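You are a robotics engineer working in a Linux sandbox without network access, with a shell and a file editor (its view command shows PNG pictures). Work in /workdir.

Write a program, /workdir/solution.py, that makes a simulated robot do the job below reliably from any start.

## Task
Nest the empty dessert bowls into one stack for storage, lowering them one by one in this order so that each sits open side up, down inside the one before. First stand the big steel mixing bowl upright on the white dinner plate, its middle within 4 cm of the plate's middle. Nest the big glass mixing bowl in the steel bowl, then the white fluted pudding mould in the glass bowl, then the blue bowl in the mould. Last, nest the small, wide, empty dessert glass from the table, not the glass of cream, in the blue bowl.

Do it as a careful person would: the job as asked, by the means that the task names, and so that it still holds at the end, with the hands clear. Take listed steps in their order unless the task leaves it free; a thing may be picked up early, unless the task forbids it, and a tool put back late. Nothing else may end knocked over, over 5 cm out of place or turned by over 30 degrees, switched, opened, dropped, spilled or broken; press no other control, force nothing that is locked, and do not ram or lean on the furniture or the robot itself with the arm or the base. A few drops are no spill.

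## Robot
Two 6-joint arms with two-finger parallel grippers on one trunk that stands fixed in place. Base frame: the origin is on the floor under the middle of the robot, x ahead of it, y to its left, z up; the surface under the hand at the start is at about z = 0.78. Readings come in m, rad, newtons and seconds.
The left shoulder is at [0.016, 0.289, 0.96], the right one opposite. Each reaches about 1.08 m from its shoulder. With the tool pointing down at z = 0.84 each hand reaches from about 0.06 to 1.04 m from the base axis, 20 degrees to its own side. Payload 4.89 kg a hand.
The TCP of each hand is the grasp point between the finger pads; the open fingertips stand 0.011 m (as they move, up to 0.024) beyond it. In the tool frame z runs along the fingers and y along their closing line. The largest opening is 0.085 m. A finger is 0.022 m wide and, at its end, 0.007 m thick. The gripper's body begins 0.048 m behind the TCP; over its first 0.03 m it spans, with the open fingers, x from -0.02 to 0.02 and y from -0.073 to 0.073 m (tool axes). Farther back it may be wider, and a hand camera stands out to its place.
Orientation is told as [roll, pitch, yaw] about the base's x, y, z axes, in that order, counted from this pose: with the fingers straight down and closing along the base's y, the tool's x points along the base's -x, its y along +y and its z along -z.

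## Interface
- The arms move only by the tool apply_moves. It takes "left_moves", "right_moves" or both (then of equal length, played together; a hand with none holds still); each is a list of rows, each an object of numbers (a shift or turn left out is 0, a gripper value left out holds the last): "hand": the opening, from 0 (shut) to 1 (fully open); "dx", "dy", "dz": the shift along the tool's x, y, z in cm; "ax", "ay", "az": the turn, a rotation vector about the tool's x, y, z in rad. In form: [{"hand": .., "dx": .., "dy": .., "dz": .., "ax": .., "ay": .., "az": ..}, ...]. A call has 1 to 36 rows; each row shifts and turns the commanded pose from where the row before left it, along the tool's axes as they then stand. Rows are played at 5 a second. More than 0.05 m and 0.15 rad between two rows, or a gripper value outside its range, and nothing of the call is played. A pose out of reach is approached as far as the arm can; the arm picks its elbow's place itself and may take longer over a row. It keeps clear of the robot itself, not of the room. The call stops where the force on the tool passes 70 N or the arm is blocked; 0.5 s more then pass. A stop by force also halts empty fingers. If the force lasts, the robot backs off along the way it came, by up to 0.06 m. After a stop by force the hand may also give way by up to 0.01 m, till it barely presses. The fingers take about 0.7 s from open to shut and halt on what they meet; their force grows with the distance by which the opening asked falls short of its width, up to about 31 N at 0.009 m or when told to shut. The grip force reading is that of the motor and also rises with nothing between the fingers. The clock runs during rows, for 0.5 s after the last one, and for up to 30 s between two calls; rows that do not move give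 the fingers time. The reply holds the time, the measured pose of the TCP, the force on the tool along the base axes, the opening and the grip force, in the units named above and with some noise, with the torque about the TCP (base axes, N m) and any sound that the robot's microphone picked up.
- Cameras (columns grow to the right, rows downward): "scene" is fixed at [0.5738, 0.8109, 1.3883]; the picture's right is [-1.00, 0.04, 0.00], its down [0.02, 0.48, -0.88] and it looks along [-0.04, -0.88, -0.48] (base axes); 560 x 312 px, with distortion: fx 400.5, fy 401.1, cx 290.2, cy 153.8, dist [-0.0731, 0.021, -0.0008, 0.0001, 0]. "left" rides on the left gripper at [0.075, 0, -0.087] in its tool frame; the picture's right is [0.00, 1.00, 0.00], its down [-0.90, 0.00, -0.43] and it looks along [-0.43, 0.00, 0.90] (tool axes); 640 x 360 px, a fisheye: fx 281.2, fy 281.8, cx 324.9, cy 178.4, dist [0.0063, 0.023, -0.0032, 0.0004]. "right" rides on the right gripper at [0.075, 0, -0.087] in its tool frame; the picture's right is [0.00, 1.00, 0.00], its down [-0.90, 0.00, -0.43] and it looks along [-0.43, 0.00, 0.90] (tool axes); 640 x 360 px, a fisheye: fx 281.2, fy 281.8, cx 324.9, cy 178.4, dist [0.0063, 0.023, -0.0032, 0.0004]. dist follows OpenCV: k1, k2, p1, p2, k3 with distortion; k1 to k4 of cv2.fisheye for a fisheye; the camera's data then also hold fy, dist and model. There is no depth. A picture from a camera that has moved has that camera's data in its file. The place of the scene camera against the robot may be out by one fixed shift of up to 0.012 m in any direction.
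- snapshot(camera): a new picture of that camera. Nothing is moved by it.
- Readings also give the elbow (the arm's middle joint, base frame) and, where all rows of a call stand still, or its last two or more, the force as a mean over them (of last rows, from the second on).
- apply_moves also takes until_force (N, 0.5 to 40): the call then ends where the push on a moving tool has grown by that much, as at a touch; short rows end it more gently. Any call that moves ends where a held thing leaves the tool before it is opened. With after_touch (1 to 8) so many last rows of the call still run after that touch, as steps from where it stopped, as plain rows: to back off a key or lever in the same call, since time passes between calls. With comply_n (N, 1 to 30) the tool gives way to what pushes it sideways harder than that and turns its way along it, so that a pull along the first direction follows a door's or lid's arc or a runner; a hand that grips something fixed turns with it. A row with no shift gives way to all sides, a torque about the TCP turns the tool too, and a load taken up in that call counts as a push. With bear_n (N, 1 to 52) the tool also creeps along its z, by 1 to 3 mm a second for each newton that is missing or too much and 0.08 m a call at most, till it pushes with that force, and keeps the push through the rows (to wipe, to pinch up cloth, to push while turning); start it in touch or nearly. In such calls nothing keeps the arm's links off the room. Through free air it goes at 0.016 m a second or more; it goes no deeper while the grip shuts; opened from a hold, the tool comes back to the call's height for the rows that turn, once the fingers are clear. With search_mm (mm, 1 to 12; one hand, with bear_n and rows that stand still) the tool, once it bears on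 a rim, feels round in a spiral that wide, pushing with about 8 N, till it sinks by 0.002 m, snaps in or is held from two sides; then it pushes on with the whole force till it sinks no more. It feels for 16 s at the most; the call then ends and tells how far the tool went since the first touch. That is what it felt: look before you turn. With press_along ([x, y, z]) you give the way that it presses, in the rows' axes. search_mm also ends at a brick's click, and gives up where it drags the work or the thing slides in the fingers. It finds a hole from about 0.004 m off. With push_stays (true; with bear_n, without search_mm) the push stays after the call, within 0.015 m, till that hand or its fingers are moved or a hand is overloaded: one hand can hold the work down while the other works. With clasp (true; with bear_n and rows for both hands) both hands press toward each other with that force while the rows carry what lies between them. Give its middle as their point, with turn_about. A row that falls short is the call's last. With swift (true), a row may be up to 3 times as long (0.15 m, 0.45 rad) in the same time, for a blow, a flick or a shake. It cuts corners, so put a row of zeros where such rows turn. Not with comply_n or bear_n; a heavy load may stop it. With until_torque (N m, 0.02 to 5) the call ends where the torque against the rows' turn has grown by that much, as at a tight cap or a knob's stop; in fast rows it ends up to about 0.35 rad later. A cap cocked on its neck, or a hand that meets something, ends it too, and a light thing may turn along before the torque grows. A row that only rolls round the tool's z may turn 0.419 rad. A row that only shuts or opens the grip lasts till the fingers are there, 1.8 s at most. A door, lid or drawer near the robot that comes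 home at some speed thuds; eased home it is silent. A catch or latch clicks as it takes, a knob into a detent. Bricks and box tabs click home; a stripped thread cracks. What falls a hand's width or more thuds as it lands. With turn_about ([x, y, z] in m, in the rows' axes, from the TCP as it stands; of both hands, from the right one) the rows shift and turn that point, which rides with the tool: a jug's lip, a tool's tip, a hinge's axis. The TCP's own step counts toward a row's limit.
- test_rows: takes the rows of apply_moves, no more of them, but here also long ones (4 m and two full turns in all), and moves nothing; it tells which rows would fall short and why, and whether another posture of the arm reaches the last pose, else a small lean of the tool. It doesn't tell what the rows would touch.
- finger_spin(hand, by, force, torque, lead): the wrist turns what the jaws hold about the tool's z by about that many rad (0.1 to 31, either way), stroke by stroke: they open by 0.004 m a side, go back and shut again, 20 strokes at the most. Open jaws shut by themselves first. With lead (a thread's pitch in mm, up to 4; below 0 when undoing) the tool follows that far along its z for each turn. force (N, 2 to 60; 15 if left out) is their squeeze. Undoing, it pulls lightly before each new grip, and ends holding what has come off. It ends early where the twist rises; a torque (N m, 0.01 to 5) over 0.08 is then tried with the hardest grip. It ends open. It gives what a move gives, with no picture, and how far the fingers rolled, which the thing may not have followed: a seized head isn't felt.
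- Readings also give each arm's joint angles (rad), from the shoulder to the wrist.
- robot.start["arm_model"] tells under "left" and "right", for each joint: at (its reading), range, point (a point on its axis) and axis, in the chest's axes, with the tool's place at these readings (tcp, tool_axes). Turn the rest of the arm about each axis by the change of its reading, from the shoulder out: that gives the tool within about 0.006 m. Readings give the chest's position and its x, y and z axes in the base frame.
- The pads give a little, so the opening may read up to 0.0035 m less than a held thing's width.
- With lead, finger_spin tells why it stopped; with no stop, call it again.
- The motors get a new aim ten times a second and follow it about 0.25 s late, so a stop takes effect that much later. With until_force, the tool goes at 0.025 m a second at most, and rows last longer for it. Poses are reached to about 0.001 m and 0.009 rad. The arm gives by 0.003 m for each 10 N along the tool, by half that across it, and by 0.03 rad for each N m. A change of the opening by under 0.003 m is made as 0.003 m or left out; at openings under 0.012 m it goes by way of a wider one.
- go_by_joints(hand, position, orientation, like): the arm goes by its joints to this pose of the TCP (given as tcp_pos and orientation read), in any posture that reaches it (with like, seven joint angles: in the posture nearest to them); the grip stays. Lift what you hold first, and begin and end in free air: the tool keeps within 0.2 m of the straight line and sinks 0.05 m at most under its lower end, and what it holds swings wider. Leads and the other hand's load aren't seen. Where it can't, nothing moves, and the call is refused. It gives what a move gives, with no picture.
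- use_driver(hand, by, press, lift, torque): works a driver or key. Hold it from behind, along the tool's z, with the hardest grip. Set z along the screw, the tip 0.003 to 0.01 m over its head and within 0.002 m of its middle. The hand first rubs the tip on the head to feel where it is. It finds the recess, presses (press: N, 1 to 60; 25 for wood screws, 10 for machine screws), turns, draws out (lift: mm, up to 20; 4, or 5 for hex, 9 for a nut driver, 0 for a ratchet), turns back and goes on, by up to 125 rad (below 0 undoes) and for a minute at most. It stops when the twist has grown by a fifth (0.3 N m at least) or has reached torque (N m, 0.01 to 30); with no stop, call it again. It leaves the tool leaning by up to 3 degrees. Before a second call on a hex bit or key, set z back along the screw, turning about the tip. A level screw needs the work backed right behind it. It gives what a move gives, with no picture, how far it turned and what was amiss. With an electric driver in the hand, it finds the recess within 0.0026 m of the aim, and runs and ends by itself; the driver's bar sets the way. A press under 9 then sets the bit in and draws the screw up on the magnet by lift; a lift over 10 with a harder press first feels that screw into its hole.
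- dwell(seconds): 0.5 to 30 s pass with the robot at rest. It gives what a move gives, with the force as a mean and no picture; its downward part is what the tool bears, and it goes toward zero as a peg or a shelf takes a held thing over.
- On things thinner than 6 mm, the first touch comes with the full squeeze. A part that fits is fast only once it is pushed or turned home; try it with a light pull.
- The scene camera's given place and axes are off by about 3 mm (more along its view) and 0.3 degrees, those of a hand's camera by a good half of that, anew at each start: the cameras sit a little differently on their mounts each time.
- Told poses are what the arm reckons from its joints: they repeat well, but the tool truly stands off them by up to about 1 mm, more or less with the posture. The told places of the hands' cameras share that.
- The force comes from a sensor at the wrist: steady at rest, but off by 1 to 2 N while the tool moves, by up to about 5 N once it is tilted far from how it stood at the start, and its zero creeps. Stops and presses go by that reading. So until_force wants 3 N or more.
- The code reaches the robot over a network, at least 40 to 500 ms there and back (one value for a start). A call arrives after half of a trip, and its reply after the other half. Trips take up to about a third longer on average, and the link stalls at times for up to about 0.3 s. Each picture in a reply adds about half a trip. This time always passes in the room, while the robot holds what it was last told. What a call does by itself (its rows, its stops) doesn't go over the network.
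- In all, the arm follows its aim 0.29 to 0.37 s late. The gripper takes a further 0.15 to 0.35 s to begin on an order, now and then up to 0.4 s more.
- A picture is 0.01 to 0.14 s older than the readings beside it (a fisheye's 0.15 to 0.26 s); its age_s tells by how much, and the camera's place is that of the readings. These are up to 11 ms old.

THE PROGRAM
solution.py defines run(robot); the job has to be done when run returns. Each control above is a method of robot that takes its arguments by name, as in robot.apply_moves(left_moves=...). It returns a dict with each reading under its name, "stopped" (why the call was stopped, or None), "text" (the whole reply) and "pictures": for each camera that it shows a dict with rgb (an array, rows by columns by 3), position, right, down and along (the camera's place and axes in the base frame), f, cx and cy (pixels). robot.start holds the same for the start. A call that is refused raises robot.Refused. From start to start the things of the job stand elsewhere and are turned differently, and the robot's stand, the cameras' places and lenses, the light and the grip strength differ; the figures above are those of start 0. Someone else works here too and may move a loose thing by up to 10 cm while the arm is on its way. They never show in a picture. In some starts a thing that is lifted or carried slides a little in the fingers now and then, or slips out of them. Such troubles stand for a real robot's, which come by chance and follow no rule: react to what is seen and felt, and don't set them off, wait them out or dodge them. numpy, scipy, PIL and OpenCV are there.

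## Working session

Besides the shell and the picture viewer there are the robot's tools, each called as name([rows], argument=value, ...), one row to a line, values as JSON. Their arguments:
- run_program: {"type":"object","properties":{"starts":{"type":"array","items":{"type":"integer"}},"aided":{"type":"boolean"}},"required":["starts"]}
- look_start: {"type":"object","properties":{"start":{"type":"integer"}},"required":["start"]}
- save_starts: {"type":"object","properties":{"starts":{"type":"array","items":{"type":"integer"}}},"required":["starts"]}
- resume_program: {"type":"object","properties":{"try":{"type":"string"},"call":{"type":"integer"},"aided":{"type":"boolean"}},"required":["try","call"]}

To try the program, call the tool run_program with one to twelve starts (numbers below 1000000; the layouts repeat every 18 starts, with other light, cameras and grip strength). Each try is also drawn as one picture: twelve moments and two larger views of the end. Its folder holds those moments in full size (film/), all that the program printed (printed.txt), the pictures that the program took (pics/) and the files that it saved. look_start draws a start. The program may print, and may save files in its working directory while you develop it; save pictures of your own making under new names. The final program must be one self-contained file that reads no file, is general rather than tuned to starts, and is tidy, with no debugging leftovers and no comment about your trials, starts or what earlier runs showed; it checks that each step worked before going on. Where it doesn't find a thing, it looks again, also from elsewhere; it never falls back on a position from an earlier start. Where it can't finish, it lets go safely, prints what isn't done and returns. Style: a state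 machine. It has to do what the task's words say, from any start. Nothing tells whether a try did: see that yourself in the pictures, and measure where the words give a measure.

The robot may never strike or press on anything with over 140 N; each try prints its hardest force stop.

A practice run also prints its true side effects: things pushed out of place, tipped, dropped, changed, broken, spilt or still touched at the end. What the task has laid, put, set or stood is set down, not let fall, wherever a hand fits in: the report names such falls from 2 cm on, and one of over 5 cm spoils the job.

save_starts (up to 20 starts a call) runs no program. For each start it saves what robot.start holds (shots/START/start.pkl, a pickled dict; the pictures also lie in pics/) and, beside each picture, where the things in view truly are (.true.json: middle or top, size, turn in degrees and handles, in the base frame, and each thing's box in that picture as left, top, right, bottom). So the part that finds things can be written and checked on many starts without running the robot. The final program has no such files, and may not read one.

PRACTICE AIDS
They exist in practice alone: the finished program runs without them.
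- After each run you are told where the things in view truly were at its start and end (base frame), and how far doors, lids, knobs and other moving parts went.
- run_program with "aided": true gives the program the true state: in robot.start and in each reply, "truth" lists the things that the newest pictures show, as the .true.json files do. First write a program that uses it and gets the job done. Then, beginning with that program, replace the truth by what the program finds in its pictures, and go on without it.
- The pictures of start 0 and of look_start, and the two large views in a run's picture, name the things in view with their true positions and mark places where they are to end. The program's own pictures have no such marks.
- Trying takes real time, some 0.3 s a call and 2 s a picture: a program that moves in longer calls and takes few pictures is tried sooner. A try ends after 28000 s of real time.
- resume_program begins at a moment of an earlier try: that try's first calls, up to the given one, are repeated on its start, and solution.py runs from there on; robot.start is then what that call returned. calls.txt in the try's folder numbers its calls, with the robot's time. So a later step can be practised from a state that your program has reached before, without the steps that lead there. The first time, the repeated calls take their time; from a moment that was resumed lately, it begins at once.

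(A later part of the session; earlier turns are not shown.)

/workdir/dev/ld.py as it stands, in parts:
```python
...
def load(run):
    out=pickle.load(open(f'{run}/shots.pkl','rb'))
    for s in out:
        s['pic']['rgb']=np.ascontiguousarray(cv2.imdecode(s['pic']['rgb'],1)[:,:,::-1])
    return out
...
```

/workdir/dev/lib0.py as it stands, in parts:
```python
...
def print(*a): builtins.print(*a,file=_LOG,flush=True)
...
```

View /workdir/runs/012_start7/film.png

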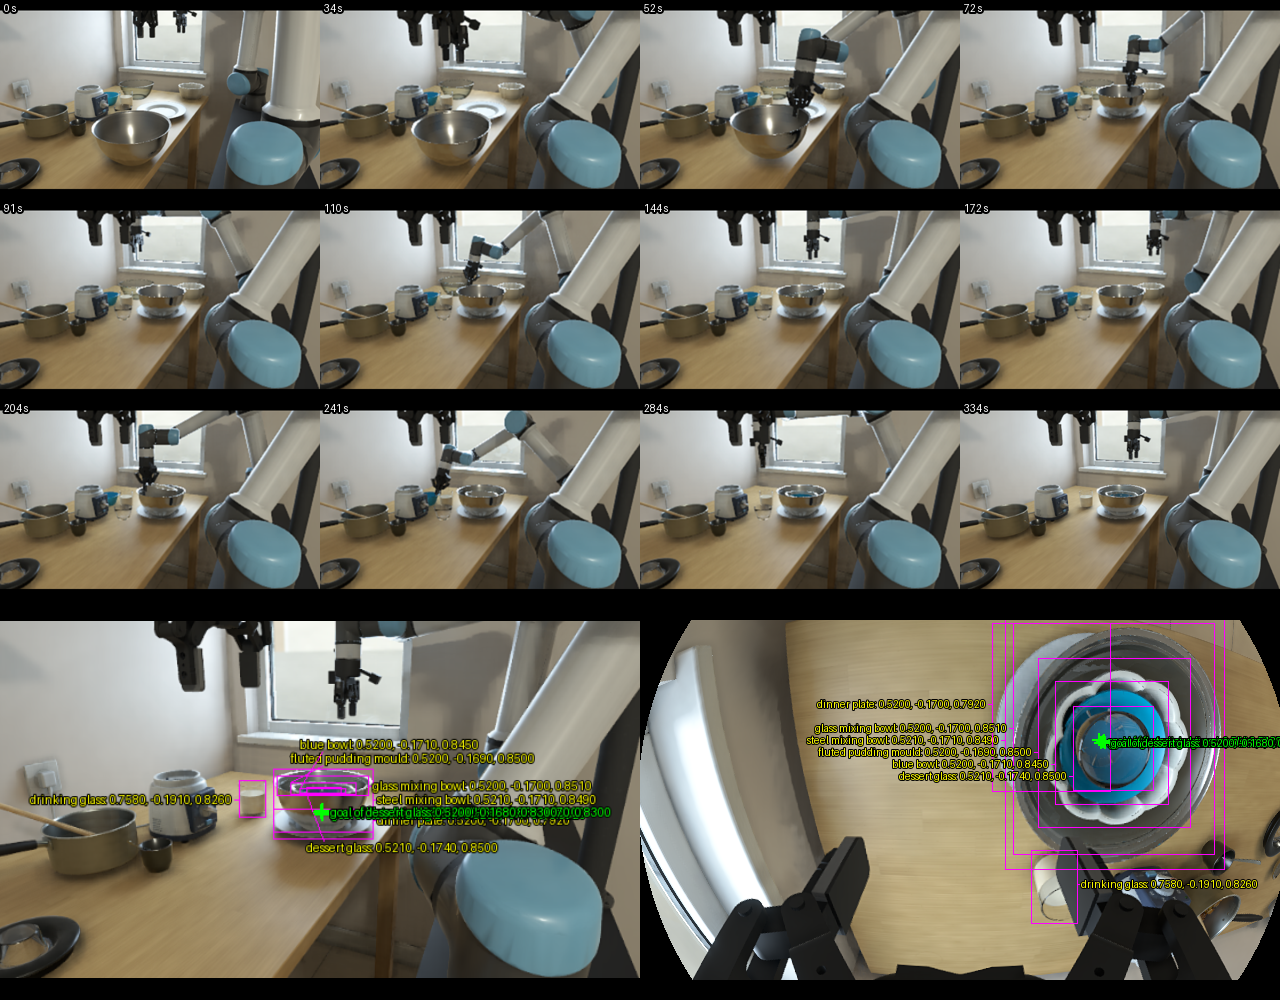

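run_program(starts=[1,2,3,4,9,10,11,13,14,15,16,17], aided=true)

```text
start 1: the program ran to its end; ended at 285 s after 158 calls; force stops 0; side effects: none; picture: runs/013_start1/film.png
truly, at the start (base frame, m): steel mixing bowl middle [0.55, 0.14, 0.842], turned -90.0 degrees; dinner plate middle [0.57, -0.17, 0.792], turned -90.0 degrees; glass mixing bowl middle [0.828, -0.471, 0.83], turned -160.0 degrees; steel bowl top [0.55, 0.14, 0.784], turned -90.0 degrees; fluted pudding mould middle [0.503, -0.504, 0.82], turned -167.0 degrees; glass bowl top [0.828, -0.471, 0.786], turned -160.0 degrees; blue bowl middle [1.016, -0.235, 0.811], turned 172.0 degrees; mould top [0.503, -0.504, 0.785], turned -167.0 degrees; dessert glass middle [0.72, -0.03, 0.811], turned -90.0 degrees
truly, at the end (base frame, m): steel mixing bowl middle [0.561, -0.166, 0.849], turned -89.0 degrees; dinner plate middle [0.57, -0.17, 0.792], turned -90.0 degrees; glass mixing bowl middle [0.561, -0.165, 0.851], turned -155.0 degrees; steel bowl top [0.561, -0.166, 0.79], turned -89.0 degrees; fluted pudding mould middle [0.56, -0.164, 0.85], turned -167.0 degrees; glass bowl top [0.56, -0.164, 0.806], turned -155.0 degrees; blue bowl middle [0.56, -0.166, 0.845], turned 171.0 degrees; mould top [0.56, -0.161, 0.815], turned -167.0 degrees; dessert glass middle [0.561, -0.17, 0.85], turned -91.0 degrees; blue bowl top [0.56, -0.163, 0.819], turned 171.0 degrees; drinking glass middle [0.808, -0.191, 0.826], turned -90.0 degrees
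truly, parts that move: blender speed dial turns from 0 (shut) to 135 (open) degrees: 0 at the start, 0 to 0 on the way, 0 at the end; pulse button slides from 0 (shut) to 3 (open) mm: -0 at the start, -0 to -0 on the way, -0 at the end; jug safety pin slides from 0 (shut) to 5 (open) mm: -0 at the start, -0 to -0 on the way, -0 at the end
Done: all five vessels are nested on the plate.

start 2: the program ran to its end; ended at 275 s after 152 calls; force stops 0; side effects: none; picture: runs/013_start2/film.png
truly, at the start (base frame, m): steel mixing bowl middle [0.493, 0.167, 0.842], turned 92.0 degrees; dinner plate middle [0.47, -0.17, 0.792], turned -90.0 degrees; glass mixing bowl middle [0.717, -0.477, 0.83], turned -15.0 degrees; steel bowl top [0.493, 0.167, 0.784], turned 92.0 degrees; fluted pudding mould middle [0.429, -0.47, 0.82], turned -36.0 degrees; glass bowl top [0.717, -0.477, 0.786], turned -15.0 degrees; blue bowl middle [0.858, -0.223, 0.811], turned -90.0 degrees; mould top [0.429, -0.47, 0.785], turned -36.0 degrees; dessert glass middle [0.62, -0.03, 0.811], turned -90.0 degrees; blue bowl top [0.858, -0.223, 0.784], turned -90.0 degrees
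truly, at the end (base frame, m): steel mixing bowl middle [0.465, -0.175, 0.849], turned 125.0 degrees; dinner plate middle [0.47, -0.17, 0.792], turned -90.0 degrees; glass mixing bowl middle [0.466, -0.173, 0.851], turned -14.0 degrees; steel bowl top [0.465, -0.175, 0.79], turned 125.0 degrees; fluted pudding mould middle [0.466, -0.172, 0.85], turned -35.0 degrees; glass bowl top [0.466, -0.171, 0.806], turned -14.0 degrees; blue bowl middle [0.466, -0.174, 0.845], turned -50.0 degrees; mould top [0.467, -0.169, 0.815], turned -35.0 degrees; dessert glass middle [0.465, -0.176, 0.85], turned -91.0 degrees; blue bowl top [0.467, -0.171, 0.819], turned -50.0 degrees; drinking glass middle [0.708, -0.191, 0.826], turned -90.0 degrees
truly, parts that move: blender speed dial turns from 0 (shut) to 135 (open) degrees: 0 at the start, 0 to 0 on the way, 0 at the end; jug safety pin slides from 0 (shut) to 5 (open) mm: -0 at the start, -0 to -0 on the way, -0 at the end; pulse button slides from 0 (shut) to 3 (open) mm: -0 at the start, -0 to -0 on the way, -0 at the end
Done: all five vessels are nested on the plate.

start 3: the program ran to its end; ended at 284 s after 158 calls; force stops 0; side effects: none; picture: runs/013_start3/film.png
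truly, at the start (base frame, m): steel mixing bowl middle [0.576, 0.25, 0.842], turned 110.0 degrees; dinner plate middle [0.57, -0.12, 0.792], turned -90.0 degrees; glass mixing bowl middle [0.828, -0.42, 0.83], turned 88.0 degrees; steel bowl top [0.576, 0.25, 0.784], turned 110.0 degrees; fluted pudding mould middle [0.592, -0.44, 0.82], turned -98.0 degrees; glass bowl top [0.828, -0.42, 0.786], turned 88.0 degrees; blue bowl middle [0.996, -0.163, 0.811], turned -1.0 degrees; mould top [0.592, -0.44, 0.785], turned -98.0 degrees; dessert glass middle [0.72, 0.02, 0.811], turned -90.0 degrees; blender speed dial middle [0.807, 0.059, 0.857], turned to 0.0 degrees (shut 0.0, open 135.0)
truly, at the end (base frame, m): steel mixing bowl middle [0.567, -0.117, 0.849], turned 113.0 degrees; dinner plate middle [0.57, -0.12, 0.792], turned -90.0 degrees; glass mixing bowl middle [0.566, -0.117, 0.851], turned 91.0 degrees; steel bowl top [0.567, -0.117, 0.79], turned 113.0 degrees; fluted pudding mould middle [0.566, -0.116, 0.85], turned -100.0 degrees; glass bowl top [0.564, -0.115, 0.806], turned 91.0 degrees; blue bowl middle [0.564, -0.117, 0.845], turned 2.0 degrees; mould top [0.564, -0.113, 0.815], turned -100.0 degrees; dessert glass middle [0.565, -0.118, 0.85], turned -92.0 degrees; blue bowl top [0.563, -0.114, 0.819], turned 2.0 degrees; drinking glass middle [0.808, -0.141, 0.826], turned -90.0 degrees
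truly, parts that move: blender speed dial turns from 0 (shut) to 135 (open) degrees: 0 at the start, 0 to 0 on the way, 0 at the end; pulse button slides from 0 (shut) to 3 (open) mm: -0 at the start, -0 to -0 on the way, -0 at the end; jug safety pin slides from 0 (shut) to 5 (open) mm: -0 at the start, -0 to -0 on the way, -0 at the end
Done: all five vessels are nested on the plate.

start 4: the program ran to its end; ended at 265 s after 133 calls; force stops 0; side effects: none; picture: runs/013_start4/film.png
truly, at the start (base frame, m): steel mixing bowl middle [0.5, 0.19, 0.842], turned -90.0 degrees; dinner plate middle [0.52, -0.12, 0.792], turned -90.0 degrees; glass mixing bowl middle [0.894, -0.41, 0.83], turned 6.0 degrees; steel bowl top [0.5, 0.19, 0.784], turned -90.0 degrees; fluted pudding mould middle [0.53, -0.375, 0.82], turned -3.0 degrees; glass bowl top [0.894, -0.41, 0.786], turned 6.0 degrees; blue bowl middle [1.017, -0.19, 0.811], turned 2.0 degrees; mould top [0.53, -0.375, 0.785], turned -3.0 degrees; dessert glass middle [0.67, 0.02, 0.811], turned -90.0 degrees; blue bowl top [1.017, -0.19, 0.784], turned 2.0 degrees; blender speed dial middle [0.757, 0.059, 0.857], turned to 0.0 degrees (shut 0.0, open 135.0); drinking glass middle [0.758, -0.141, 0.826], turned -90.0 degrees
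truly, at the end (base frame, m): steel mixing bowl middle [0.519, -0.123, 0.849], turned -66.0 degrees; dinner plate middle [0.52, -0.12, 0.792], turned -90.0 degrees; glass mixing bowl middle [0.859, -0.396, 0.83], turned 1.0 degrees; steel bowl top [0.519, -0.123, 0.79], turned -66.0 degrees; fluted pudding mould middle [0.53, -0.375, 0.82], turned -3.0 degrees; glass bowl top [0.859, -0.396, 0.786], turned 1.0 degrees; blue bowl middle [1.017, -0.19, 0.811], turned 2.0 degrees; mould top [0.53, -0.375, 0.785], turned -3.0 degrees; dessert glass middle [0.67, 0.02, 0.811], turned -90.0 degrees; blue bowl top [1.017, -0.19, 0.784], turned 2.0 degrees; drinking glass middle [0.758, -0.141, 0.826], turned -90.0 degrees; blender speed dial middle [0.757, 0.059, 0.857], turned to 0.0 degrees (shut 0.0, open 135.0); blender base middle [0.845, 0.059, 0.857], turned -90.0 degrees; pulse button middle [0.763, 0.054, 0.818], slid to -0.0 (shut 0.0, open 0.003)
truly, parts that move: blender speed dial turns from 0 (shut) to 135 (open) degrees: 0 at the start, 0 to 0 on the way, 0 at the end; pulse button slides from 0 (shut) to 3 (open) mm: -0 at the start, -0 to -0 on the way, -0 at the end; jug safety pin slides from 0 (shut) to 5 (open) mm: -0 at the start, -0 to -0 on the way, -0 at the end
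Not done: the step FIND did not succeed in 6 tries. Not in the stack: glass mixing bowl, fluted pudding mould, blue bowl, dessert glass.

start 9: the program ran to its end; ended at 198 s after 99 calls; force stops 0; side effects: none; picture: runs/013_start9/film.png
truly, at the start (base frame, m): steel mixing bowl middle [0.454, 0.239, 0.842], turned -16.0 degrees; dinner plate middle [0.47, -0.12, 0.792], turned -90.0 degrees; glass mixing bowl middle [0.748, -0.329, 0.83], turned -90.0 degrees; steel bowl top [0.454, 0.239, 0.784], turned -16.0 degrees; fluted pudding mould middle [0.503, -0.445, 0.82], turned -6.0 degrees; glass bowl top [0.748, -0.329, 0.786], turned -90.0 degrees; blue bowl middle [0.955, -0.184, 0.811], turned 6.0 degrees; mould top [0.503, -0.445, 0.785], turned -6.0 degrees; dessert glass middle [0.62, 0.02, 0.811], turned -90.0 degrees; blue bowl top [0.955, -0.184, 0.784], turned 6.0 degrees; blender speed dial middle [0.707, 0.059, 0.857], turned to 0.0 degrees (shut 0.0, open 135.0); pulse button middle [0.713, 0.054, 0.818], slid to -0.0 (shut 0.0, open 0.003); teaspoon middle [0.692, 0.274, 0.834], turned -75.0 degrees; small black cup middle [0.698, 0.245, 0.808], turned -90.0 degrees; blender base middle [0.795, 0.059, 0.857], turned -90.0 degrees; drinking glass middle [0.708, -0.141, 0.826], turned -90.0 degrees
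truly, at the end (base frame, m): steel mixing bowl middle [0.471, -0.121, 0.849], turned 20.0 degrees; dinner plate middle [0.47, -0.12, 0.792], turned -90.0 degrees; glass mixing bowl middle [0.734, -0.328, 0.83], turned -91.0 degrees; steel bowl top [0.471, -0.121, 0.79], turned 20.0 degrees; fluted pudding mould middle [0.503, -0.445, 0.82], turned -6.0 degrees; glass bowl top [0.734, -0.328, 0.786], turned -91.0 degrees; blue bowl middle [0.955, -0.184, 0.811], turned 6.0 degrees; mould top [0.503, -0.445, 0.785], turned -6.0 degrees; dessert glass middle [0.62, 0.02, 0.811], turned -90.0 degrees; drinking glass middle [0.708, -0.141, 0.826], turned -90.0 degrees
truly, parts that move: blender speed dial turns from 0 (shut) to 135 (open) degrees: 0 at the start, 0 to 0 on the way, 0 at the end; pulse button slides from 0 (shut) to 3 (open) mm: -0 at the start, -0 to -0 on the way, -0 at the end; jug safety pin slides from 0 (shut) to 5 (open) mm: -0 at the start, -0 to -0 on the way, -0 at the end
Not done: the step FIND did not succeed in 6 tries. Not in the stack: glass mixing bowl, fluted pudding mould, blue bowl, dessert glass.

start 10: the program ran to its end; ended at 315 s after 170 calls; force stops 0; side effects: none; picture: runs/013_start10/film.png
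truly, at the start (base frame, m): steel mixing bowl middle [0.461, 0.217, 0.842], turned 87.0 degrees; dinner plate middle [0.47, -0.12, 0.792], turned -90.0 degrees; glass mixing bowl middle [0.781, -0.392, 0.83], turned 1.0 degrees; steel bowl top [0.461, 0.217, 0.784], turned 87.0 degrees; fluted pudding mould middle [0.473, -0.398, 0.82], turned 154.0 degrees; glass bowl top [0.781, -0.392, 0.786], turned 1.0 degrees; blue bowl middle [0.858, -0.173, 0.811], turned -90.0 degrees; mould top [0.473, -0.398, 0.785], turned 154.0 degrees; dessert glass middle [0.62, 0.02, 0.811], turned -90.0 degrees; blue bowl top [0.858, -0.173, 0.784], turned -90.0 degrees; blender speed dial middle [0.707, 0.059, 0.857], turned to 0.0 degrees (shut 0.0, open 135.0); pulse button middle [0.713, 0.054, 0.818], slid to -0.0 (shut 0.0, open 0.003); blender base middle [0.795, 0.059, 0.857], turned -90.0 degrees; drinking glass middle [0.708, -0.141, 0.826], turned -90.0 degrees; teaspoon middle [0.692, 0.274, 0.834], turned -75.0 degrees; small black cup middle [0.698, 0.245, 0.808], turned -90.0 degrees
truly, at the end (base frame, m): steel mixing bowl middle [0.46, -0.121, 0.849], turned 113.0 degrees; dinner plate middle [0.47, -0.12, 0.792], turned -90.0 degrees; glass mixing bowl middle [0.46, -0.12, 0.851], turned 4.0 degrees; steel bowl top [0.46, -0.121, 0.79], turned 113.0 degrees; fluted pudding mould middle [0.461, -0.121, 0.85], turned 167.0 degrees; glass bowl top [0.459, -0.117, 0.806], turned 4.0 degrees; blue bowl middle [0.459, -0.122, 0.845], turned -76.0 degrees; mould top [0.462, -0.119, 0.814], turned 167.0 degrees; dessert glass middle [0.458, -0.123, 0.85], turned -97.0 degrees; blue bowl top [0.461, -0.121, 0.819], turned -76.0 degrees; drinking glass middle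 [0.708, -0.141, 0.826], turned -90.0 degrees
truly, parts that move: blender speed dial turns from 0 (shut) to 135 (open) degrees: 0 at the start, 0 to 0 on the way, 0 at the end; pulse button slides from 0 (shut) to 3 (open) mm: -0 at the start, -0 to -0 on the way, -0 at the end; jug safety pin slides from 0 (shut) to 5 (open) mm: -0 at the start, -0 to -0 on the way, -0 at the end
Done: all five vessels are nested on the plate.

start 11: the program ran to its end; ended at 286 s after 152 calls; force stops 0; side effects: none; picture: runs/013_start11/film.png
truly, at the start (base frame, m): steel mixing bowl middle [0.5, 0.19, 0.842], turned -90.0 degrees; dinner plate middle [0.52, -0.12, 0.792], turned -90.0 degrees; glass mixing bowl middle [0.852, -0.355, 0.83], turned -3.0 degrees; steel bowl top [0.5, 0.19, 0.784], turned -90.0 degrees; fluted pudding mould middle [0.432, -0.415, 0.82], turned 107.0 degrees; glass bowl top [0.852, -0.355, 0.786], turned -3.0 degrees; blue bowl middle [1.025, -0.125, 0.811], turned 113.0 degrees; mould top [0.432, -0.415, 0.785], turned 107.0 degrees; dessert glass middle [0.67, 0.02, 0.811], turned -90.0 degrees
truly, at the end (base frame, m): steel mixing bowl middle [0.515, -0.119, 0.849], turned -69.0 degrees; dinner plate middle [0.52, -0.12, 0.792], turned -90.0 degrees; glass mixing bowl middle [0.514, -0.118, 0.851], turned -4.0 degrees; steel bowl top [0.515, -0.119, 0.79], turned -69.0 degrees; fluted pudding mould middle [0.515, -0.117, 0.85], turned 130.0 degrees; glass bowl top [0.514, -0.115, 0.806], turned -4.0 degrees; blue bowl middle [0.514, -0.117, 0.845], turned 113.0 degrees; mould top [0.515, -0.113, 0.815], turned 130.0 degrees; dessert glass middle [0.515, -0.119, 0.85], turned -93.0 degrees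; blue bowl top [0.515, -0.115, 0.819], turned 113.0 degrees; drinking glass middle [0.758, -0.141, 0.826], turned -90.0 degrees
truly, parts that move: blender speed dial turns from 0 (shut) to 135 (open) degrees: 0 at the start, 0 to 0 on the way, 0 at the end; pulse button slides from 0 (shut) to 3 (open) mm: -0 at the start, -0 to -0 on the way, -0 at the end; jug safety pin slides from 0 (shut) to 5 (open) mm: -0 at the start, -0 to -0 on the way, -0 at the end
Done: all five vessels are nested on the plate.

start 13: the program ran to its end; ended at 342 s after 191 calls; force stops 0; side effects: none; picture: runs/013_start13/film.png
truly, at the start (base frame, m): steel mixing bowl middle [0.5, 0.14, 0.842], turned -90.0 degrees; dinner plate middle [0.52, -0.17, 0.792], turned -90.0 degrees; glass mixing bowl middle [0.838, -0.476, 0.83], turned 112.0 degrees; steel bowl top [0.5, 0.14, 0.784], turned -90.0 degrees; fluted pudding mould middle [0.525, -0.51, 0.82], turned -125.0 degrees; glass bowl top [0.838, -0.476, 0.786], turned 112.0 degrees; blue bowl middle [0.908, -0.223, 0.811], turned -90.0 degrees; mould top [0.525, -0.51, 0.785], turned -125.0 degrees; dessert glass middle [0.697, 0.043, 0.811], turned -4.0 degrees; blender speed dial middle [0.757, 0.009, 0.857], turned to 0.0 degrees (shut 0.0, open 135.0)
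truly, at the end (base frame, m): steel mixing bowl middle [0.516, -0.175, 0.849], turned -71.0 degrees; dinner plate middle [0.52, -0.17, 0.792], turned -90.0 degrees; glass mixing bowl middle [0.513, -0.172, 0.852], turned 112.0 degrees; steel bowl top [0.516, -0.175, 0.79], turned -71.0 degrees; fluted pudding mould middle [0.513, -0.172, 0.851], turned -116.0 degrees; glass bowl top [0.508, -0.169, 0.808], turned 112.0 degrees; blue bowl middle [0.514, -0.177, 0.847], turned -69.0 degrees; mould top [0.511, -0.168, 0.816], turned -116.0 degrees; dessert glass middle [0.518, -0.182, 0.852], turned -16.0 degrees; blue bowl top [0.513, -0.175, 0.821], turned -69.0 degrees; drinking glass middle [0.758, -0.191, 0.826], turned -90.0 degrees
truly, parts that move: blender speed dial turns from 0 (shut) to 135 (open) degrees: 0 at the start, 0 to 0 on the way, 0 at the end; pulse button slides from 0 (shut) to 3 (open) mm: -0 at the start, -0 to -0 on the way, -0 at the end; jug safety pin slides from 0 (shut) to 5 (open) mm: -0 at the start, -0 to -0 on the way, -0 at the end
Done: all five vessels are nested on the plate.

start 14: the program ran to its end; ended at 300 s after 152 calls; force stops 0; side effects: none; picture: runs/013_start14/film.png
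truly, at the start (base frame, m): steel mixing bowl middle [0.5, 0.19, 0.842], turned -90.0 degrees; dinner plate middle [0.52, -0.12, 0.792], turned -90.0 degrees; glass mixing bowl middle [0.798, -0.329, 0.83], turned -90.0 degrees; steel bowl top [0.5, 0.19, 0.784], turned -90.0 degrees; fluted pudding mould middle [0.48, -0.406, 0.82], turned 21.0 degrees; glass bowl top [0.798, -0.329, 0.786], turned -90.0 degrees; blue bowl middle [0.908, -0.173, 0.811], turned -90.0 degrees; mould top [0.48, -0.406, 0.785], turned 21.0 degrees; dessert glass middle [0.67, 0.02, 0.811], turned -90.0 degrees; blue bowl top [0.908, -0.173, 0.784], turned -90.0 degrees; blender speed dial middle [0.757, 0.059, 0.857], turned to 0.0 degrees (shut 0.0, open 135.0)
truly, at the end (base frame, m): steel mixing bowl middle [0.52, -0.12, 0.849], turned -70.0 degrees; dinner plate middle [0.52, -0.12, 0.792], turned -90.0 degrees; glass mixing bowl middle [0.52, -0.121, 0.851], turned -83.0 degrees; steel bowl top [0.52, -0.12, 0.79], turned -70.0 degrees; fluted pudding mould middle [0.521, -0.121, 0.85], turned -33.0 degrees; glass bowl top [0.519, -0.124, 0.806], turned -83.0 degrees; blue bowl middle [0.52, -0.122, 0.845], turned -81.0 degrees; mould top [0.522, -0.122, 0.814], turned -33.0 degrees; dessert glass middle [0.52, -0.126, 0.85], turned -92.0 degrees; blue bowl top [0.521, -0.123, 0.819], turned -81.0 degrees; drinking glass middle [0.758, -0.141, 0.826], turned -90.0 degrees
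truly, parts that move: blender speed dial turns from 0 (shut) to 135 (open) degrees: 0 at the start, 0 to 0 on the way, 0 at the end; pulse button slides from 0 (shut) to 3 (open) mm: -0 at the start, -0 to -0 on the way, -0 at the end; jug safety pin slides from 0 (shut) to 5 (open) mm: -0 at the start, -0 to -0 on the way, -0 at the end
Done: all five vessels are nested on the plate.

start 15: the program ran to its end; ended at 311 s after 170 calls; force stops 0; side effects: none; picture: runs/013_start15/film.png
truly, at the start (base frame, m): steel mixing bowl middle [0.5, 0.14, 0.842], turned -90.0 degrees; dinner plate middle [0.52, -0.17, 0.792], turned -90.0 degrees; glass mixing bowl middle [0.864, -0.428, 0.83], turned -87.0 degrees; steel bowl top [0.5, 0.14, 0.784], turned -90.0 degrees; fluted pudding mould middle [0.565, -0.433, 0.82], turned 89.0 degrees; glass bowl top [0.864, -0.428, 0.786], turned -87.0 degrees; blue bowl middle [1.033, -0.219, 0.811], turned 88.0 degrees; mould top [0.565, -0.433, 0.785], turned 89.0 degrees; dessert glass middle [0.67, -0.03, 0.811], turned -90.0 degrees; blender speed dial middle [0.757, 0.009, 0.857], turned to 0.0 degrees (shut 0.0, open 135.0); pulse button middle [0.763, 0.004, 0.818], slid to -0.0 (shut 0.0, open 0.003); teaspoon middle [0.742, 0.224, 0.834], turned -75.0 degrees; small black cup middle [0.748, 0.195, 0.808], turned -90.0 degrees
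truly, at the end (base frame, m): steel mixing bowl middle [0.516, -0.167, 0.849], turned -67.0 degrees; dinner plate middle [0.52, -0.17, 0.792], turned -90.0 degrees; glass mixing bowl middle [0.516, -0.166, 0.851], turned -83.0 degrees; steel bowl top [0.516, -0.167, 0.79], turned -67.0 degrees; fluted pudding mould middle [0.515, -0.166, 0.85], turned 104.0 degrees; glass bowl top [0.514, -0.163, 0.806], turned -83.0 degrees; blue bowl middle [0.515, -0.168, 0.845], turned 109.0 degrees; mould top [0.513, -0.166, 0.814], turned 104.0 degrees; dessert glass middle [0.517, -0.173, 0.85], turned -90.0 degrees; blue bowl top [0.514, -0.168, 0.819], turned 109.0 degrees; drinking glass middle [0.758, -0.19, 0.826], turned -90.0 degrees
truly, parts that move: blender speed dial turns from 0 (shut) to 135 (open) degrees: 0 at the start, 0 to 0 on the way, 0 at the end; pulse button slides from 0 (shut) to 3 (open) mm: -0 at the start, -0 to -0 on the way, -0 at the end; jug safety pin slides from 0 (shut) to 5 (open) mm: -0 at the start, -0 to -0 on the way, -0 at the end
Done: all five vessels are nested on the plate.

start 16: the program ran to its end; ended at 309 s after 160 calls; force stops 0; side effects: none; picture: runs/013_start16/film.png
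truly, at the start (base frame, m): steel mixing bowl middle [0.514, 0.233, 0.842], turned 5.0 degrees; dinner plate middle [0.52, -0.17, 0.792], turned -90.0 degrees; glass mixing bowl middle [0.798, -0.379, 0.83], turned -90.0 degrees; steel bowl top [0.514, 0.233, 0.784], turned 5.0 degrees; fluted pudding mould middle [0.464, -0.443, 0.82], turned 164.0 degrees; glass bowl top [0.798, -0.379, 0.786], turned -90.0 degrees; blue bowl middle [0.908, -0.223, 0.811], turned -90.0 degrees; mould top [0.464, -0.443, 0.785], turned 164.0 degrees; dessert glass middle [0.67, -0.03, 0.811], turned -90.0 degrees
truly, at the end (base frame, m): steel mixing bowl middle [0.514, -0.168, 0.849], turned 20.0 degrees; dinner plate middle [0.52, -0.17, 0.792], turned -90.0 degrees; glass mixing bowl middle [0.514, -0.167, 0.851], turned -113.0 degrees; steel bowl top [0.514, -0.168, 0.79], turned 20.0 degrees; fluted pudding mould middle [0.514, -0.167, 0.85], turned 162.0 degrees; glass bowl top [0.512, -0.165, 0.806], turned -113.0 degrees; blue bowl middle [0.514, -0.169, 0.845], turned -76.0 degrees; mould top [0.513, -0.165, 0.814], turned 162.0 degrees; dessert glass middle [0.515, -0.171, 0.85], turned -89.0 degrees; blue bowl top [0.513, -0.167, 0.819], turned -76.0 degrees; drinking glass middle [0.758, -0.191, 0.826], turned -90.0 degrees
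truly, parts that move: blender speed dial turns from 0 (shut) to 135 (open) degrees: 0 at the start, 0 to 0 on the way, 0 at the end; pulse button slides from 0 (shut) to 3 (open) mm: -0 at the start, -0 to -0 on the way, -0 at the end; jug safety pin slides from 0 (shut) to 5 (open) mm: -0 at the start, -0 to -0 on the way, -0 at the end
Done: all five vessels are nested on the plate.

start 17: the program ran to its end; ended at 284 s after 158 calls; force stops 0; side effects: none; picture: runs/013_start17/film.png
truly, at the start (base frame, m): steel mixing bowl middle [0.417, 0.165, 0.842], turned 4.0 degrees; dinner plate middle [0.405, -0.132, 0.792], turned -173.0 degrees; glass mixing bowl middle [0.764, -0.439, 0.83], turned 7.0 degrees; steel bowl top [0.417, 0.165, 0.784], turned 4.0 degrees; fluted pudding mould middle [0.491, -0.499, 0.82], turned 37.0 degrees; glass bowl top [0.764, -0.439, 0.786], turned 7.0 degrees; blue bowl middle [0.858, -0.223, 0.811], turned -90.0 degrees; mould top [0.491, -0.499, 0.785], turned 37.0 degrees; dessert glass middle [0.637, 0.026, 0.811], turned -88.0 degrees; blender speed dial middle [0.707, 0.009, 0.857], turned to 0.0 degrees (shut 0.0, open 135.0); pulse button middle [0.713, 0.004, 0.818], slid to -0.0 (shut 0.0, open 0.003); teaspoon middle [0.692, 0.224, 0.834], turned -75.0 degrees
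truly, at the end (base frame, m): steel mixing bowl middle [0.398, -0.128, 0.849], turned 51.0 degrees; dinner plate middle [0.405, -0.132, 0.792], turned -173.0 degrees; glass mixing bowl middle [0.399, -0.126, 0.851], turned 6.0 degrees; steel bowl top [0.398, -0.128, 0.79], turned 51.0 degrees; fluted pudding mould middle [0.399, -0.125, 0.85], turned 41.0 degrees; glass bowl top [0.399, -0.124, 0.806], turned 6.0 degrees; blue bowl middle [0.399, -0.127, 0.845], turned -20.0 degrees; mould top [0.399, -0.121, 0.815], turned 41.0 degrees; dessert glass middle [0.395, -0.129, 0.85], turned -21.0 degrees; blue bowl top [0.399, -0.124, 0.819], turned -20.0 degrees; drinking glass middle [0.708, -0.191, 0.826], turned -90.0 degrees
truly, parts that move: blender speed dial turns from 0 (shut) to 135 (open) degrees: 0 at the start, 0 to 0 on the way, 0 at the end; pulse button slides from 0 (shut) to 3 (open) mm: -0 at the start, -0 to -0 on the way, -0 at the end; jug safety pin slides from 0 (shut) to 5 (open) mm: -0 at the start, -0 to -0 on the way, -0 at the end
Done: all five vessels are nested on the plate.
```

```bash
cd /workdir; python dev/dig.py runs/013_start{4,9,13}; python dev/dig.py runs/013_start{1,2,3,10,11,14,15,16,17} | grep -e '^##' -e PUT -e RECOV -e SEEK -e 'Lo.*Lo' -e '<#' -e '!' -e end -e 'flute.*LEVEL' -e 'blue.*LEVEL' -e 'desse.*LEVEL' | sed 's/Done: all.*//; s/I(t[^)]*)//g' | cut -c1-260
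```

```text
## runs/013_start4 Not done: the step FIND did not succeed in 6 tries. Not in the stack: glass mixing bowl, fluted pudding mould, blue bowl, dessert glass.
steel: F b250 Li w16.0 C(b271 z951) Lo T901 I(t0/0)(t0/0)
glass: F b140 Li w9.2<#14 glass e[6 -1 -4] t9.5/9 s0.94>[False sw9.9 z-6.1] PUT_BACK T893 F b140 Li w6.0[False sw5.5 z3.3] PUT_BACK T884 F b140<#19 glass sup0.74 seen0.69> Li w10.4[False sw9.8 z-6.2] PUT_BACK T883 F@82[-5.4 1.5 -1.3] F b140 Li w9.2[False sw9.6 z-6.4] PUT_BACK T874 F b140 Li w9.5[False sw9.7 z-6.5] PUT_BACK T888 F b140 Li w9.2[False sw9.4 z-5.9] PUT_BACK T891 GIVE_UP
  end: steel(-1,-3,849 t0) glass(346,-272,838 t9) flute(10,-255,820 t0) blue (497,-70,811 t0) desse(150,140,811 t0)
## runs/013_start9 Not done: the step FIND did not succeed in 6 tries. Not in the stack: glass mixing bowl, fluted pudding mould, blue bowl, dessert glass.
steel: F b250<#5 steel e[-13, 62, 0] t0.0/0 s0.20><#5 steel sup0.20 seen0.60> F b250 Li w13.6 C(b286 z953) Lo T894 I(t0/0)(t0/0)
glass: F b170<#15 glass sup0.61 seen0.66> F b170<#17 glass sup0.61 seen0.66> F b170<#19 glass sup0.64 seen0.66> F b170<#21 glass sup0.64 seen0.66> F b170<#23 glass sup0.67 seen0.66> Li w9.2<#24 glass e[3 1 -5] t8.7/9 s0.94>[False sw9.3 z-3.4] PUT_BACK T876 F b170<#26 glass sup0.65 seen0.66> Li w9.2[False sw9.4 z-3.2] PUT_BACK T894 GIVE_UP
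  end: steel(1,-1,849 t0) glass(268,-209,838 t9) flute(33,-325,820 t0) blue (485,-64,811 t0) desse(150,140,811 t0)
## runs/013_start13 Done: all five vessels are nested on the plate.
steel: F b250 Li w16.0 C(b271 z940) Lo T895 I(t1/0)(t1/0)
glass: F b140 Li aside w4.0 C(b142 z1048) Lo<#17 glass e[5, -1, -6] t14.8/15 s0.95> T928 I(t11/13 e[5, 9, -13])(t8/13 e[-2, 2, -2]) LEVEL !TOUCH@65 I(t4/8)(t4/8)
flute: F b55 Li aside w11.2 C(b56 z1018) Lo T913 Lo T913 Lo T912 Lo T913 I(t10/7 e[3, 2, 11])(t6/7)
blue : F b230 Li w4.8 C(b250 z1017) Lo T908 I(t4/7 e[-2, -3, 9])(t7/7) LEVEL I(t5/4)(t4/4)
desse: F b200 Li aside w5.2 C(b209 z1023)<#46 desse e[3 2 -1] t6.3/1 s0.93>[False sw6.6 z9.9] PUT_BACK T854 F b210 Li w4.8 C(b209 z1019) Lo T897 I(t4/5 e[-1 2 6])(t4/5)
  end: steel(-4,-5,849 t0) glass(-7,-2,852 t8) flute(-7,-2,851 t7) blue (-6,-7,847 t5) desse(-2,-12,852 t5)
## runs/013_start1 
steel: F b250<#5 steel e[-68, -8, 0] t0.0/0 s0.03><#5 steel sup0.03 seen0.64> F b250 Li w16.1 C(b250 z983) Lo T896 (t0/0)
glass: F b140 Li aside w4.7<#16 glass e[2, 0, -6] t0.8/0 s0.95> C(b142 z1042) Lo T924 (t14/15) LEVEL (t3/2)
  end: steel(-9,4,849 t0) glass(-9,5,851 t2) flute(-10,6,850 t5) blue (-10,4,845 t5) desse(-9,0,850 t5)
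## runs/013_start2 
glass: F b140 Li aside w4.0 C(b142 z1050) Lo<#17 glass e[2, 6, -2] t14.7/15 s0.95> T931 (t8/14 e[2, 2, -4]) LEVEL (t3/5)
  end: steel(-5,-5,849 t0) glass(-4,-3,851 t3) flute(-4,-2,850 t6) blue (-4,-4,845 t6) desse(-5,-6,850 t6)
## runs/013_start3 
glass: F b140<#13 glass sup0.73 seen0.67> Li w5.7 C(b142 z1050) Lo<#17 glass e[1, -1, -6] t14.8/16 s0.94> T929 (t10/18 e[-1, 2, -6]) LEVEL (t4/3 e[1, 7, 3])
flute: F<#22 desse e[-3, 9, 0] t0.0/0 s0.25> b127 Li w11.7 C(b126 z1018) Lo T906 (t5/5)
blue : F b230<#31 blue  e[30, -59, 0] t0.0/0 s0.08><#31 blue  sup0.08 seen0.79> F b240 Li aside w4.8 C(b241 z1018) Lo T906 (t5/5)
  end: steel(-3,3,849 t0) glass(-4,3,851 t3) flute(-4,4,850 t5) blue (-6,3,845 t5) desse(-5,2,850 t5)
## runs/013_start10 
glass: F b140 Li w4.9<#14 glass e[3, 0, -6] t1.1/1 s0.93> C(b144 z1051) Lo<#17 glass e[4, 0, -8] t14.1/15 s0.93> T927 (t10/18 e[0, 1, -6]) LEVEL (t4/4)
flute: F<#22 desse e[0, 7, 0] t0.0/0 s0.34> b19 Li w11.6 C(b31 z1019) Lo T915 Lo T910 Lo T914 Lo T912 F@104[6.4, 4.1, 2.0] (t3/4)
blue : F b230<#34 blue  e[39, -67, 0] t0.0/0 s0.01><#34 blue  sup0.01 seen0.80> F b260 Li aside w4.1 C(b269 z1009) Lo T906 (t4/4)
  end: steel(-10,-1,849 t0) glass(-10,0,851 t4) flute(-9,-1,850 t4) blue (-11,-2,845 t4) desse(-12,-3,850 t4)
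## runs/013_start11 
glass: F b140 Li w6.0<#14 glass e[3, 0, -5] t1.1/1 s0.94> C(b140 z1050) Lo T930 (t10/18 e[0, 3, -5]) LEVEL (t3/3 e[-3, 5, 2])
  end: steel(-5,1,849 t0) glass(-6,2,851 t3) flute(-5,3,850 t6) blue (-6,3,845 t6) desse(-5,1,850 t6)
## runs/013_start14 
glass: F b200<#13 glass sup0.66 seen0.68> Li w5.6 C(b208 z1048) Lo T929 F@57[-1.1, -1.0, 6.5] (t8/17 e[1, 0, -5]) LEVEL (t5/4 e[5, 6, 3])
flute: F<#22 desse e[-7, 8, 0] t0.0/0 s0.18> b22 Li w11.5 C(b332 z1019) Lo T912 (t3/3)
  end: steel(0,0,849 t0) glass(0,-1,851 t3) flute(1,-1,850 t3) blue (0,-2,845 t3) desse(0,-6,850 t3)
## runs/013_start15 
glass: F b140<#13 glass e[46, 15, 0] t0.0/0 s0.45><#13 glass sup0.45 seen0.64> F b140 Li aside w3.8<#16 glass e[7, -1, -4] t0.5/1 s0.94> C(b141 z1039)<#17 glass e[7, -2, -7] t0.6/1 s0.95><#18 glass e[6, -3, -7] t0.8/0 s0.94> Lo<#19 glass e[4, -3, -9] t15.3/16 
flute: F b179 Li w11.2 C(b207 z1019) Lo T916 Lo T916 (t8/9) LEVEL (t3/3)
  end: steel(-4,3,849 t0) glass(-4,4,851 t4) flute(-5,4,850 t4) blue (-5,2,845 t4) desse(-3,-3,850 t4)
## runs/013_start16 
steel: F b250<#5 steel sup0.68 seen0.61> Li w13.7 C(b266 z950) Lo T895 (t1/0)
glass: F b170 Li w4.2 C(b149 z1049) Lo<#17 glass e[4, 0, -5] t15.3/16 s0.94> T928 (t8/14 e[-2, 2, -2]) LEVEL !TOUCH@65 (t5/7)
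flute: F<#22 desse e[-2, 7, 0] t0.0/0 s0.21> b119 Li w11.8 C(b120 z1018) Lo T903 (t10/10) LEVEL F@100[-0.4, 1.5, 5.4] (t4/3)
  end: steel(-6,2,849 t0) glass(-6,3,851 t3) flute(-6,3,850 t4) blue (-6,1,845 t4) desse(-5,-1,850 t4)
## runs/013_start17 
glass: F b140 Li aside w4.7<#14 glass e[4, 0, -5] t0.8/1 s0.94> C(b140 z1050)<#15 glass e[3, -1, -5] t1.2/1 s0.94><#16 glass e[5, -2, -7] t1.4/2 s0.94> Lo T927 (t9/16 e[0, 2, -5]) LEVEL (t4/4)
desse: F b240<#39 desse e[15 -85 0] t0.0/0 s0.22><#39 desse sup0.22 seen0.84> F b240 Li w5.1 C(b309 z1019) Lo T894 (t6/7)
  end: steel(-7,4,849 t0) glass(-6,6,851 t3) flute(-6,7,850 t7) blue (-6,5,845 t7) desse(-10,3,850 t7)
```

```bash
cd /workdir && for r in runs/012_* runs/013_*; do echo -n "$r: "; awk '/^== PINCH glass/{p=1} /^== (CARRY|PUT_BACK)/{p=0} p&&/ g[23][0-9]/{printf "%s %s %s %s %s| ",$5,$10,$11,$12,$13} p&&/firm/{printf "sw%s z%s\n      ",$4,$NF}' $r/log.txt | head -3 | tr -d '\n'; echo; done | cut -c1-220; python - <<'E'
import pickle
for s in (4,9,5,11,13,2):
    import glob
    S=pickle.load(open(glob.glob(f'/workdir/runs/01[23]_start{s}')[0]+'/shots.pkl','rb'))
    for x in S:
        if x['tag'].startswith('LIFT glass'):
            t=x['truth']['glass mixing bowl']; import numpy as np
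            d=np.array(x['read']['right_tcp_pos'])-t['centre']; b=np.degrees(np.arctan2(d[1],d[0])); print(s,'rel bearing',round((b-t['yaw'])%360,1),'tilt',t['tilt'],'w',x['read']['right_gripper_width'],'r',round(np.hypot(*d[:2]),4),'dz',round(d[2],4))
E
```

```text
runs/012_start12: 871] -2.4 0.0] w4.4 g25| 895] -0.3 -8.0] w5.6 g27| sw1.6 z-5.7]      
runs/012_start5: 872] 2.9 0.3] w5.3 g39| 897] 0.8 -8.5] w5.3 g39| sw0.4 z-5.5]      
runs/012_start6: 870] -1.2 0.6] w4.2 g23| 895] 0.7 -8.3] w6.5 g25| sw3.6 z-6.8]      
runs/012_start7: 871] 2.4 0.5] w4.2 g28| 896] 0.6 -8.3] w4.9 g29| sw1.0 z-6.8]      
runs/013_start1: 872] -0.3 -0.5] w3.9 g29| 898] -0.5 -8.9] w4.7 g30| sw0.2 z-2.2]      
runs/013_start10: sw0.5 z-3.6]      
runs/013_start11: 871] 1.2 0.5] w5.6 g28| 896] -0.4 -7.8] w6.0 g28| sw0.6 z-4.8]      
runs/013_start13: 871] 0.8 0.0] w4.0 g34| 896] 0.6 -8.6] w4.0 g34| sw0.5 z-6.1]      
runs/013_start14: 871] 0.9 0.8] w5.6 g35| 896] -0.2 -7.9] w5.6 g35| sw0.1 z-6.1]      
runs/013_start15: 872] 1.9 0.7] w3.8 g35| 897] 1.8 -7.4] w3.8 g35| sw0.6 z-5.6]      
runs/013_start16: 872] 2.3 -0.3] w4.2 g36| 897] 0.0 -9.5] w4.2 g36| sw1.0 z-5.1]      
runs/013_start17: 872] 0.5 0.0] w3.9 g28| 897] -0.6 -8.9] w4.7 g28| sw0.9 z-3.9]      
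runs/013_start2: sw0.8 z-4.7]      
runs/013_start3: sw0.3 z-4.4]      
runs/013_start4: 896] -0.4 -7.7] w9.2 g21| sw9.9 z-6.1]      897] -0.1 -6.1] w6.0 g20| sw5.5 z3.3]      895] -0.1 -8.3] w10.4 g21| sw9.8 z-6.2]
runs/013_start9: 872] 0.8 -0.2] w4.0 g21| 897] -0.3 -8.8] w9.2 g23| sw9.3 z-3.4]      873] -0.1 0.9] w4.0 g21| 897] -0.3 -8.2] w9.2 g23| sw9.4 z-3.2]      
4 rel bearing 133.8 tilt 9 w 0.0092 r 0.1038 dz 0.0577
4 rel bearing 135.6 tilt 5 w 0.006 r 0.1093 dz 0.062
4 rel bearing 135.5 tilt 9 w 0.0104 r 0.1036 dz 0.0567
4 rel bearing 136.5 tilt 9 w 0.0092 r 0.1035 dz 0.0585
4 rel bearing 136.8 tilt 9 w 0.0095 r 0.1041 dz 0.0589
4 rel bearing 138.4 tilt 9 w 0.0092 r 0.1038 dz 0.0588
9 rel bearing 259.9 tilt 9 w 0.0092 r 0.1039 dz 0.0588
9 rel bearing 259.6 tilt 9 w 0.0092 r 0.1044 dz 0.0594
5 rel bearing 237.6 tilt 1 w 0.0053 r 0.1115 dz 0.0396
11 rel bearing 143.8 tilt 1 w 0.006 r 0.1115 dz 0.0393
13 rel bearing 28.6 tilt 1 w 0.004 r 0.1117 dz 0.0389
2 rel bearing 154.2 tilt 1 w 0.004 r 0.1115 dz 0.0455
```

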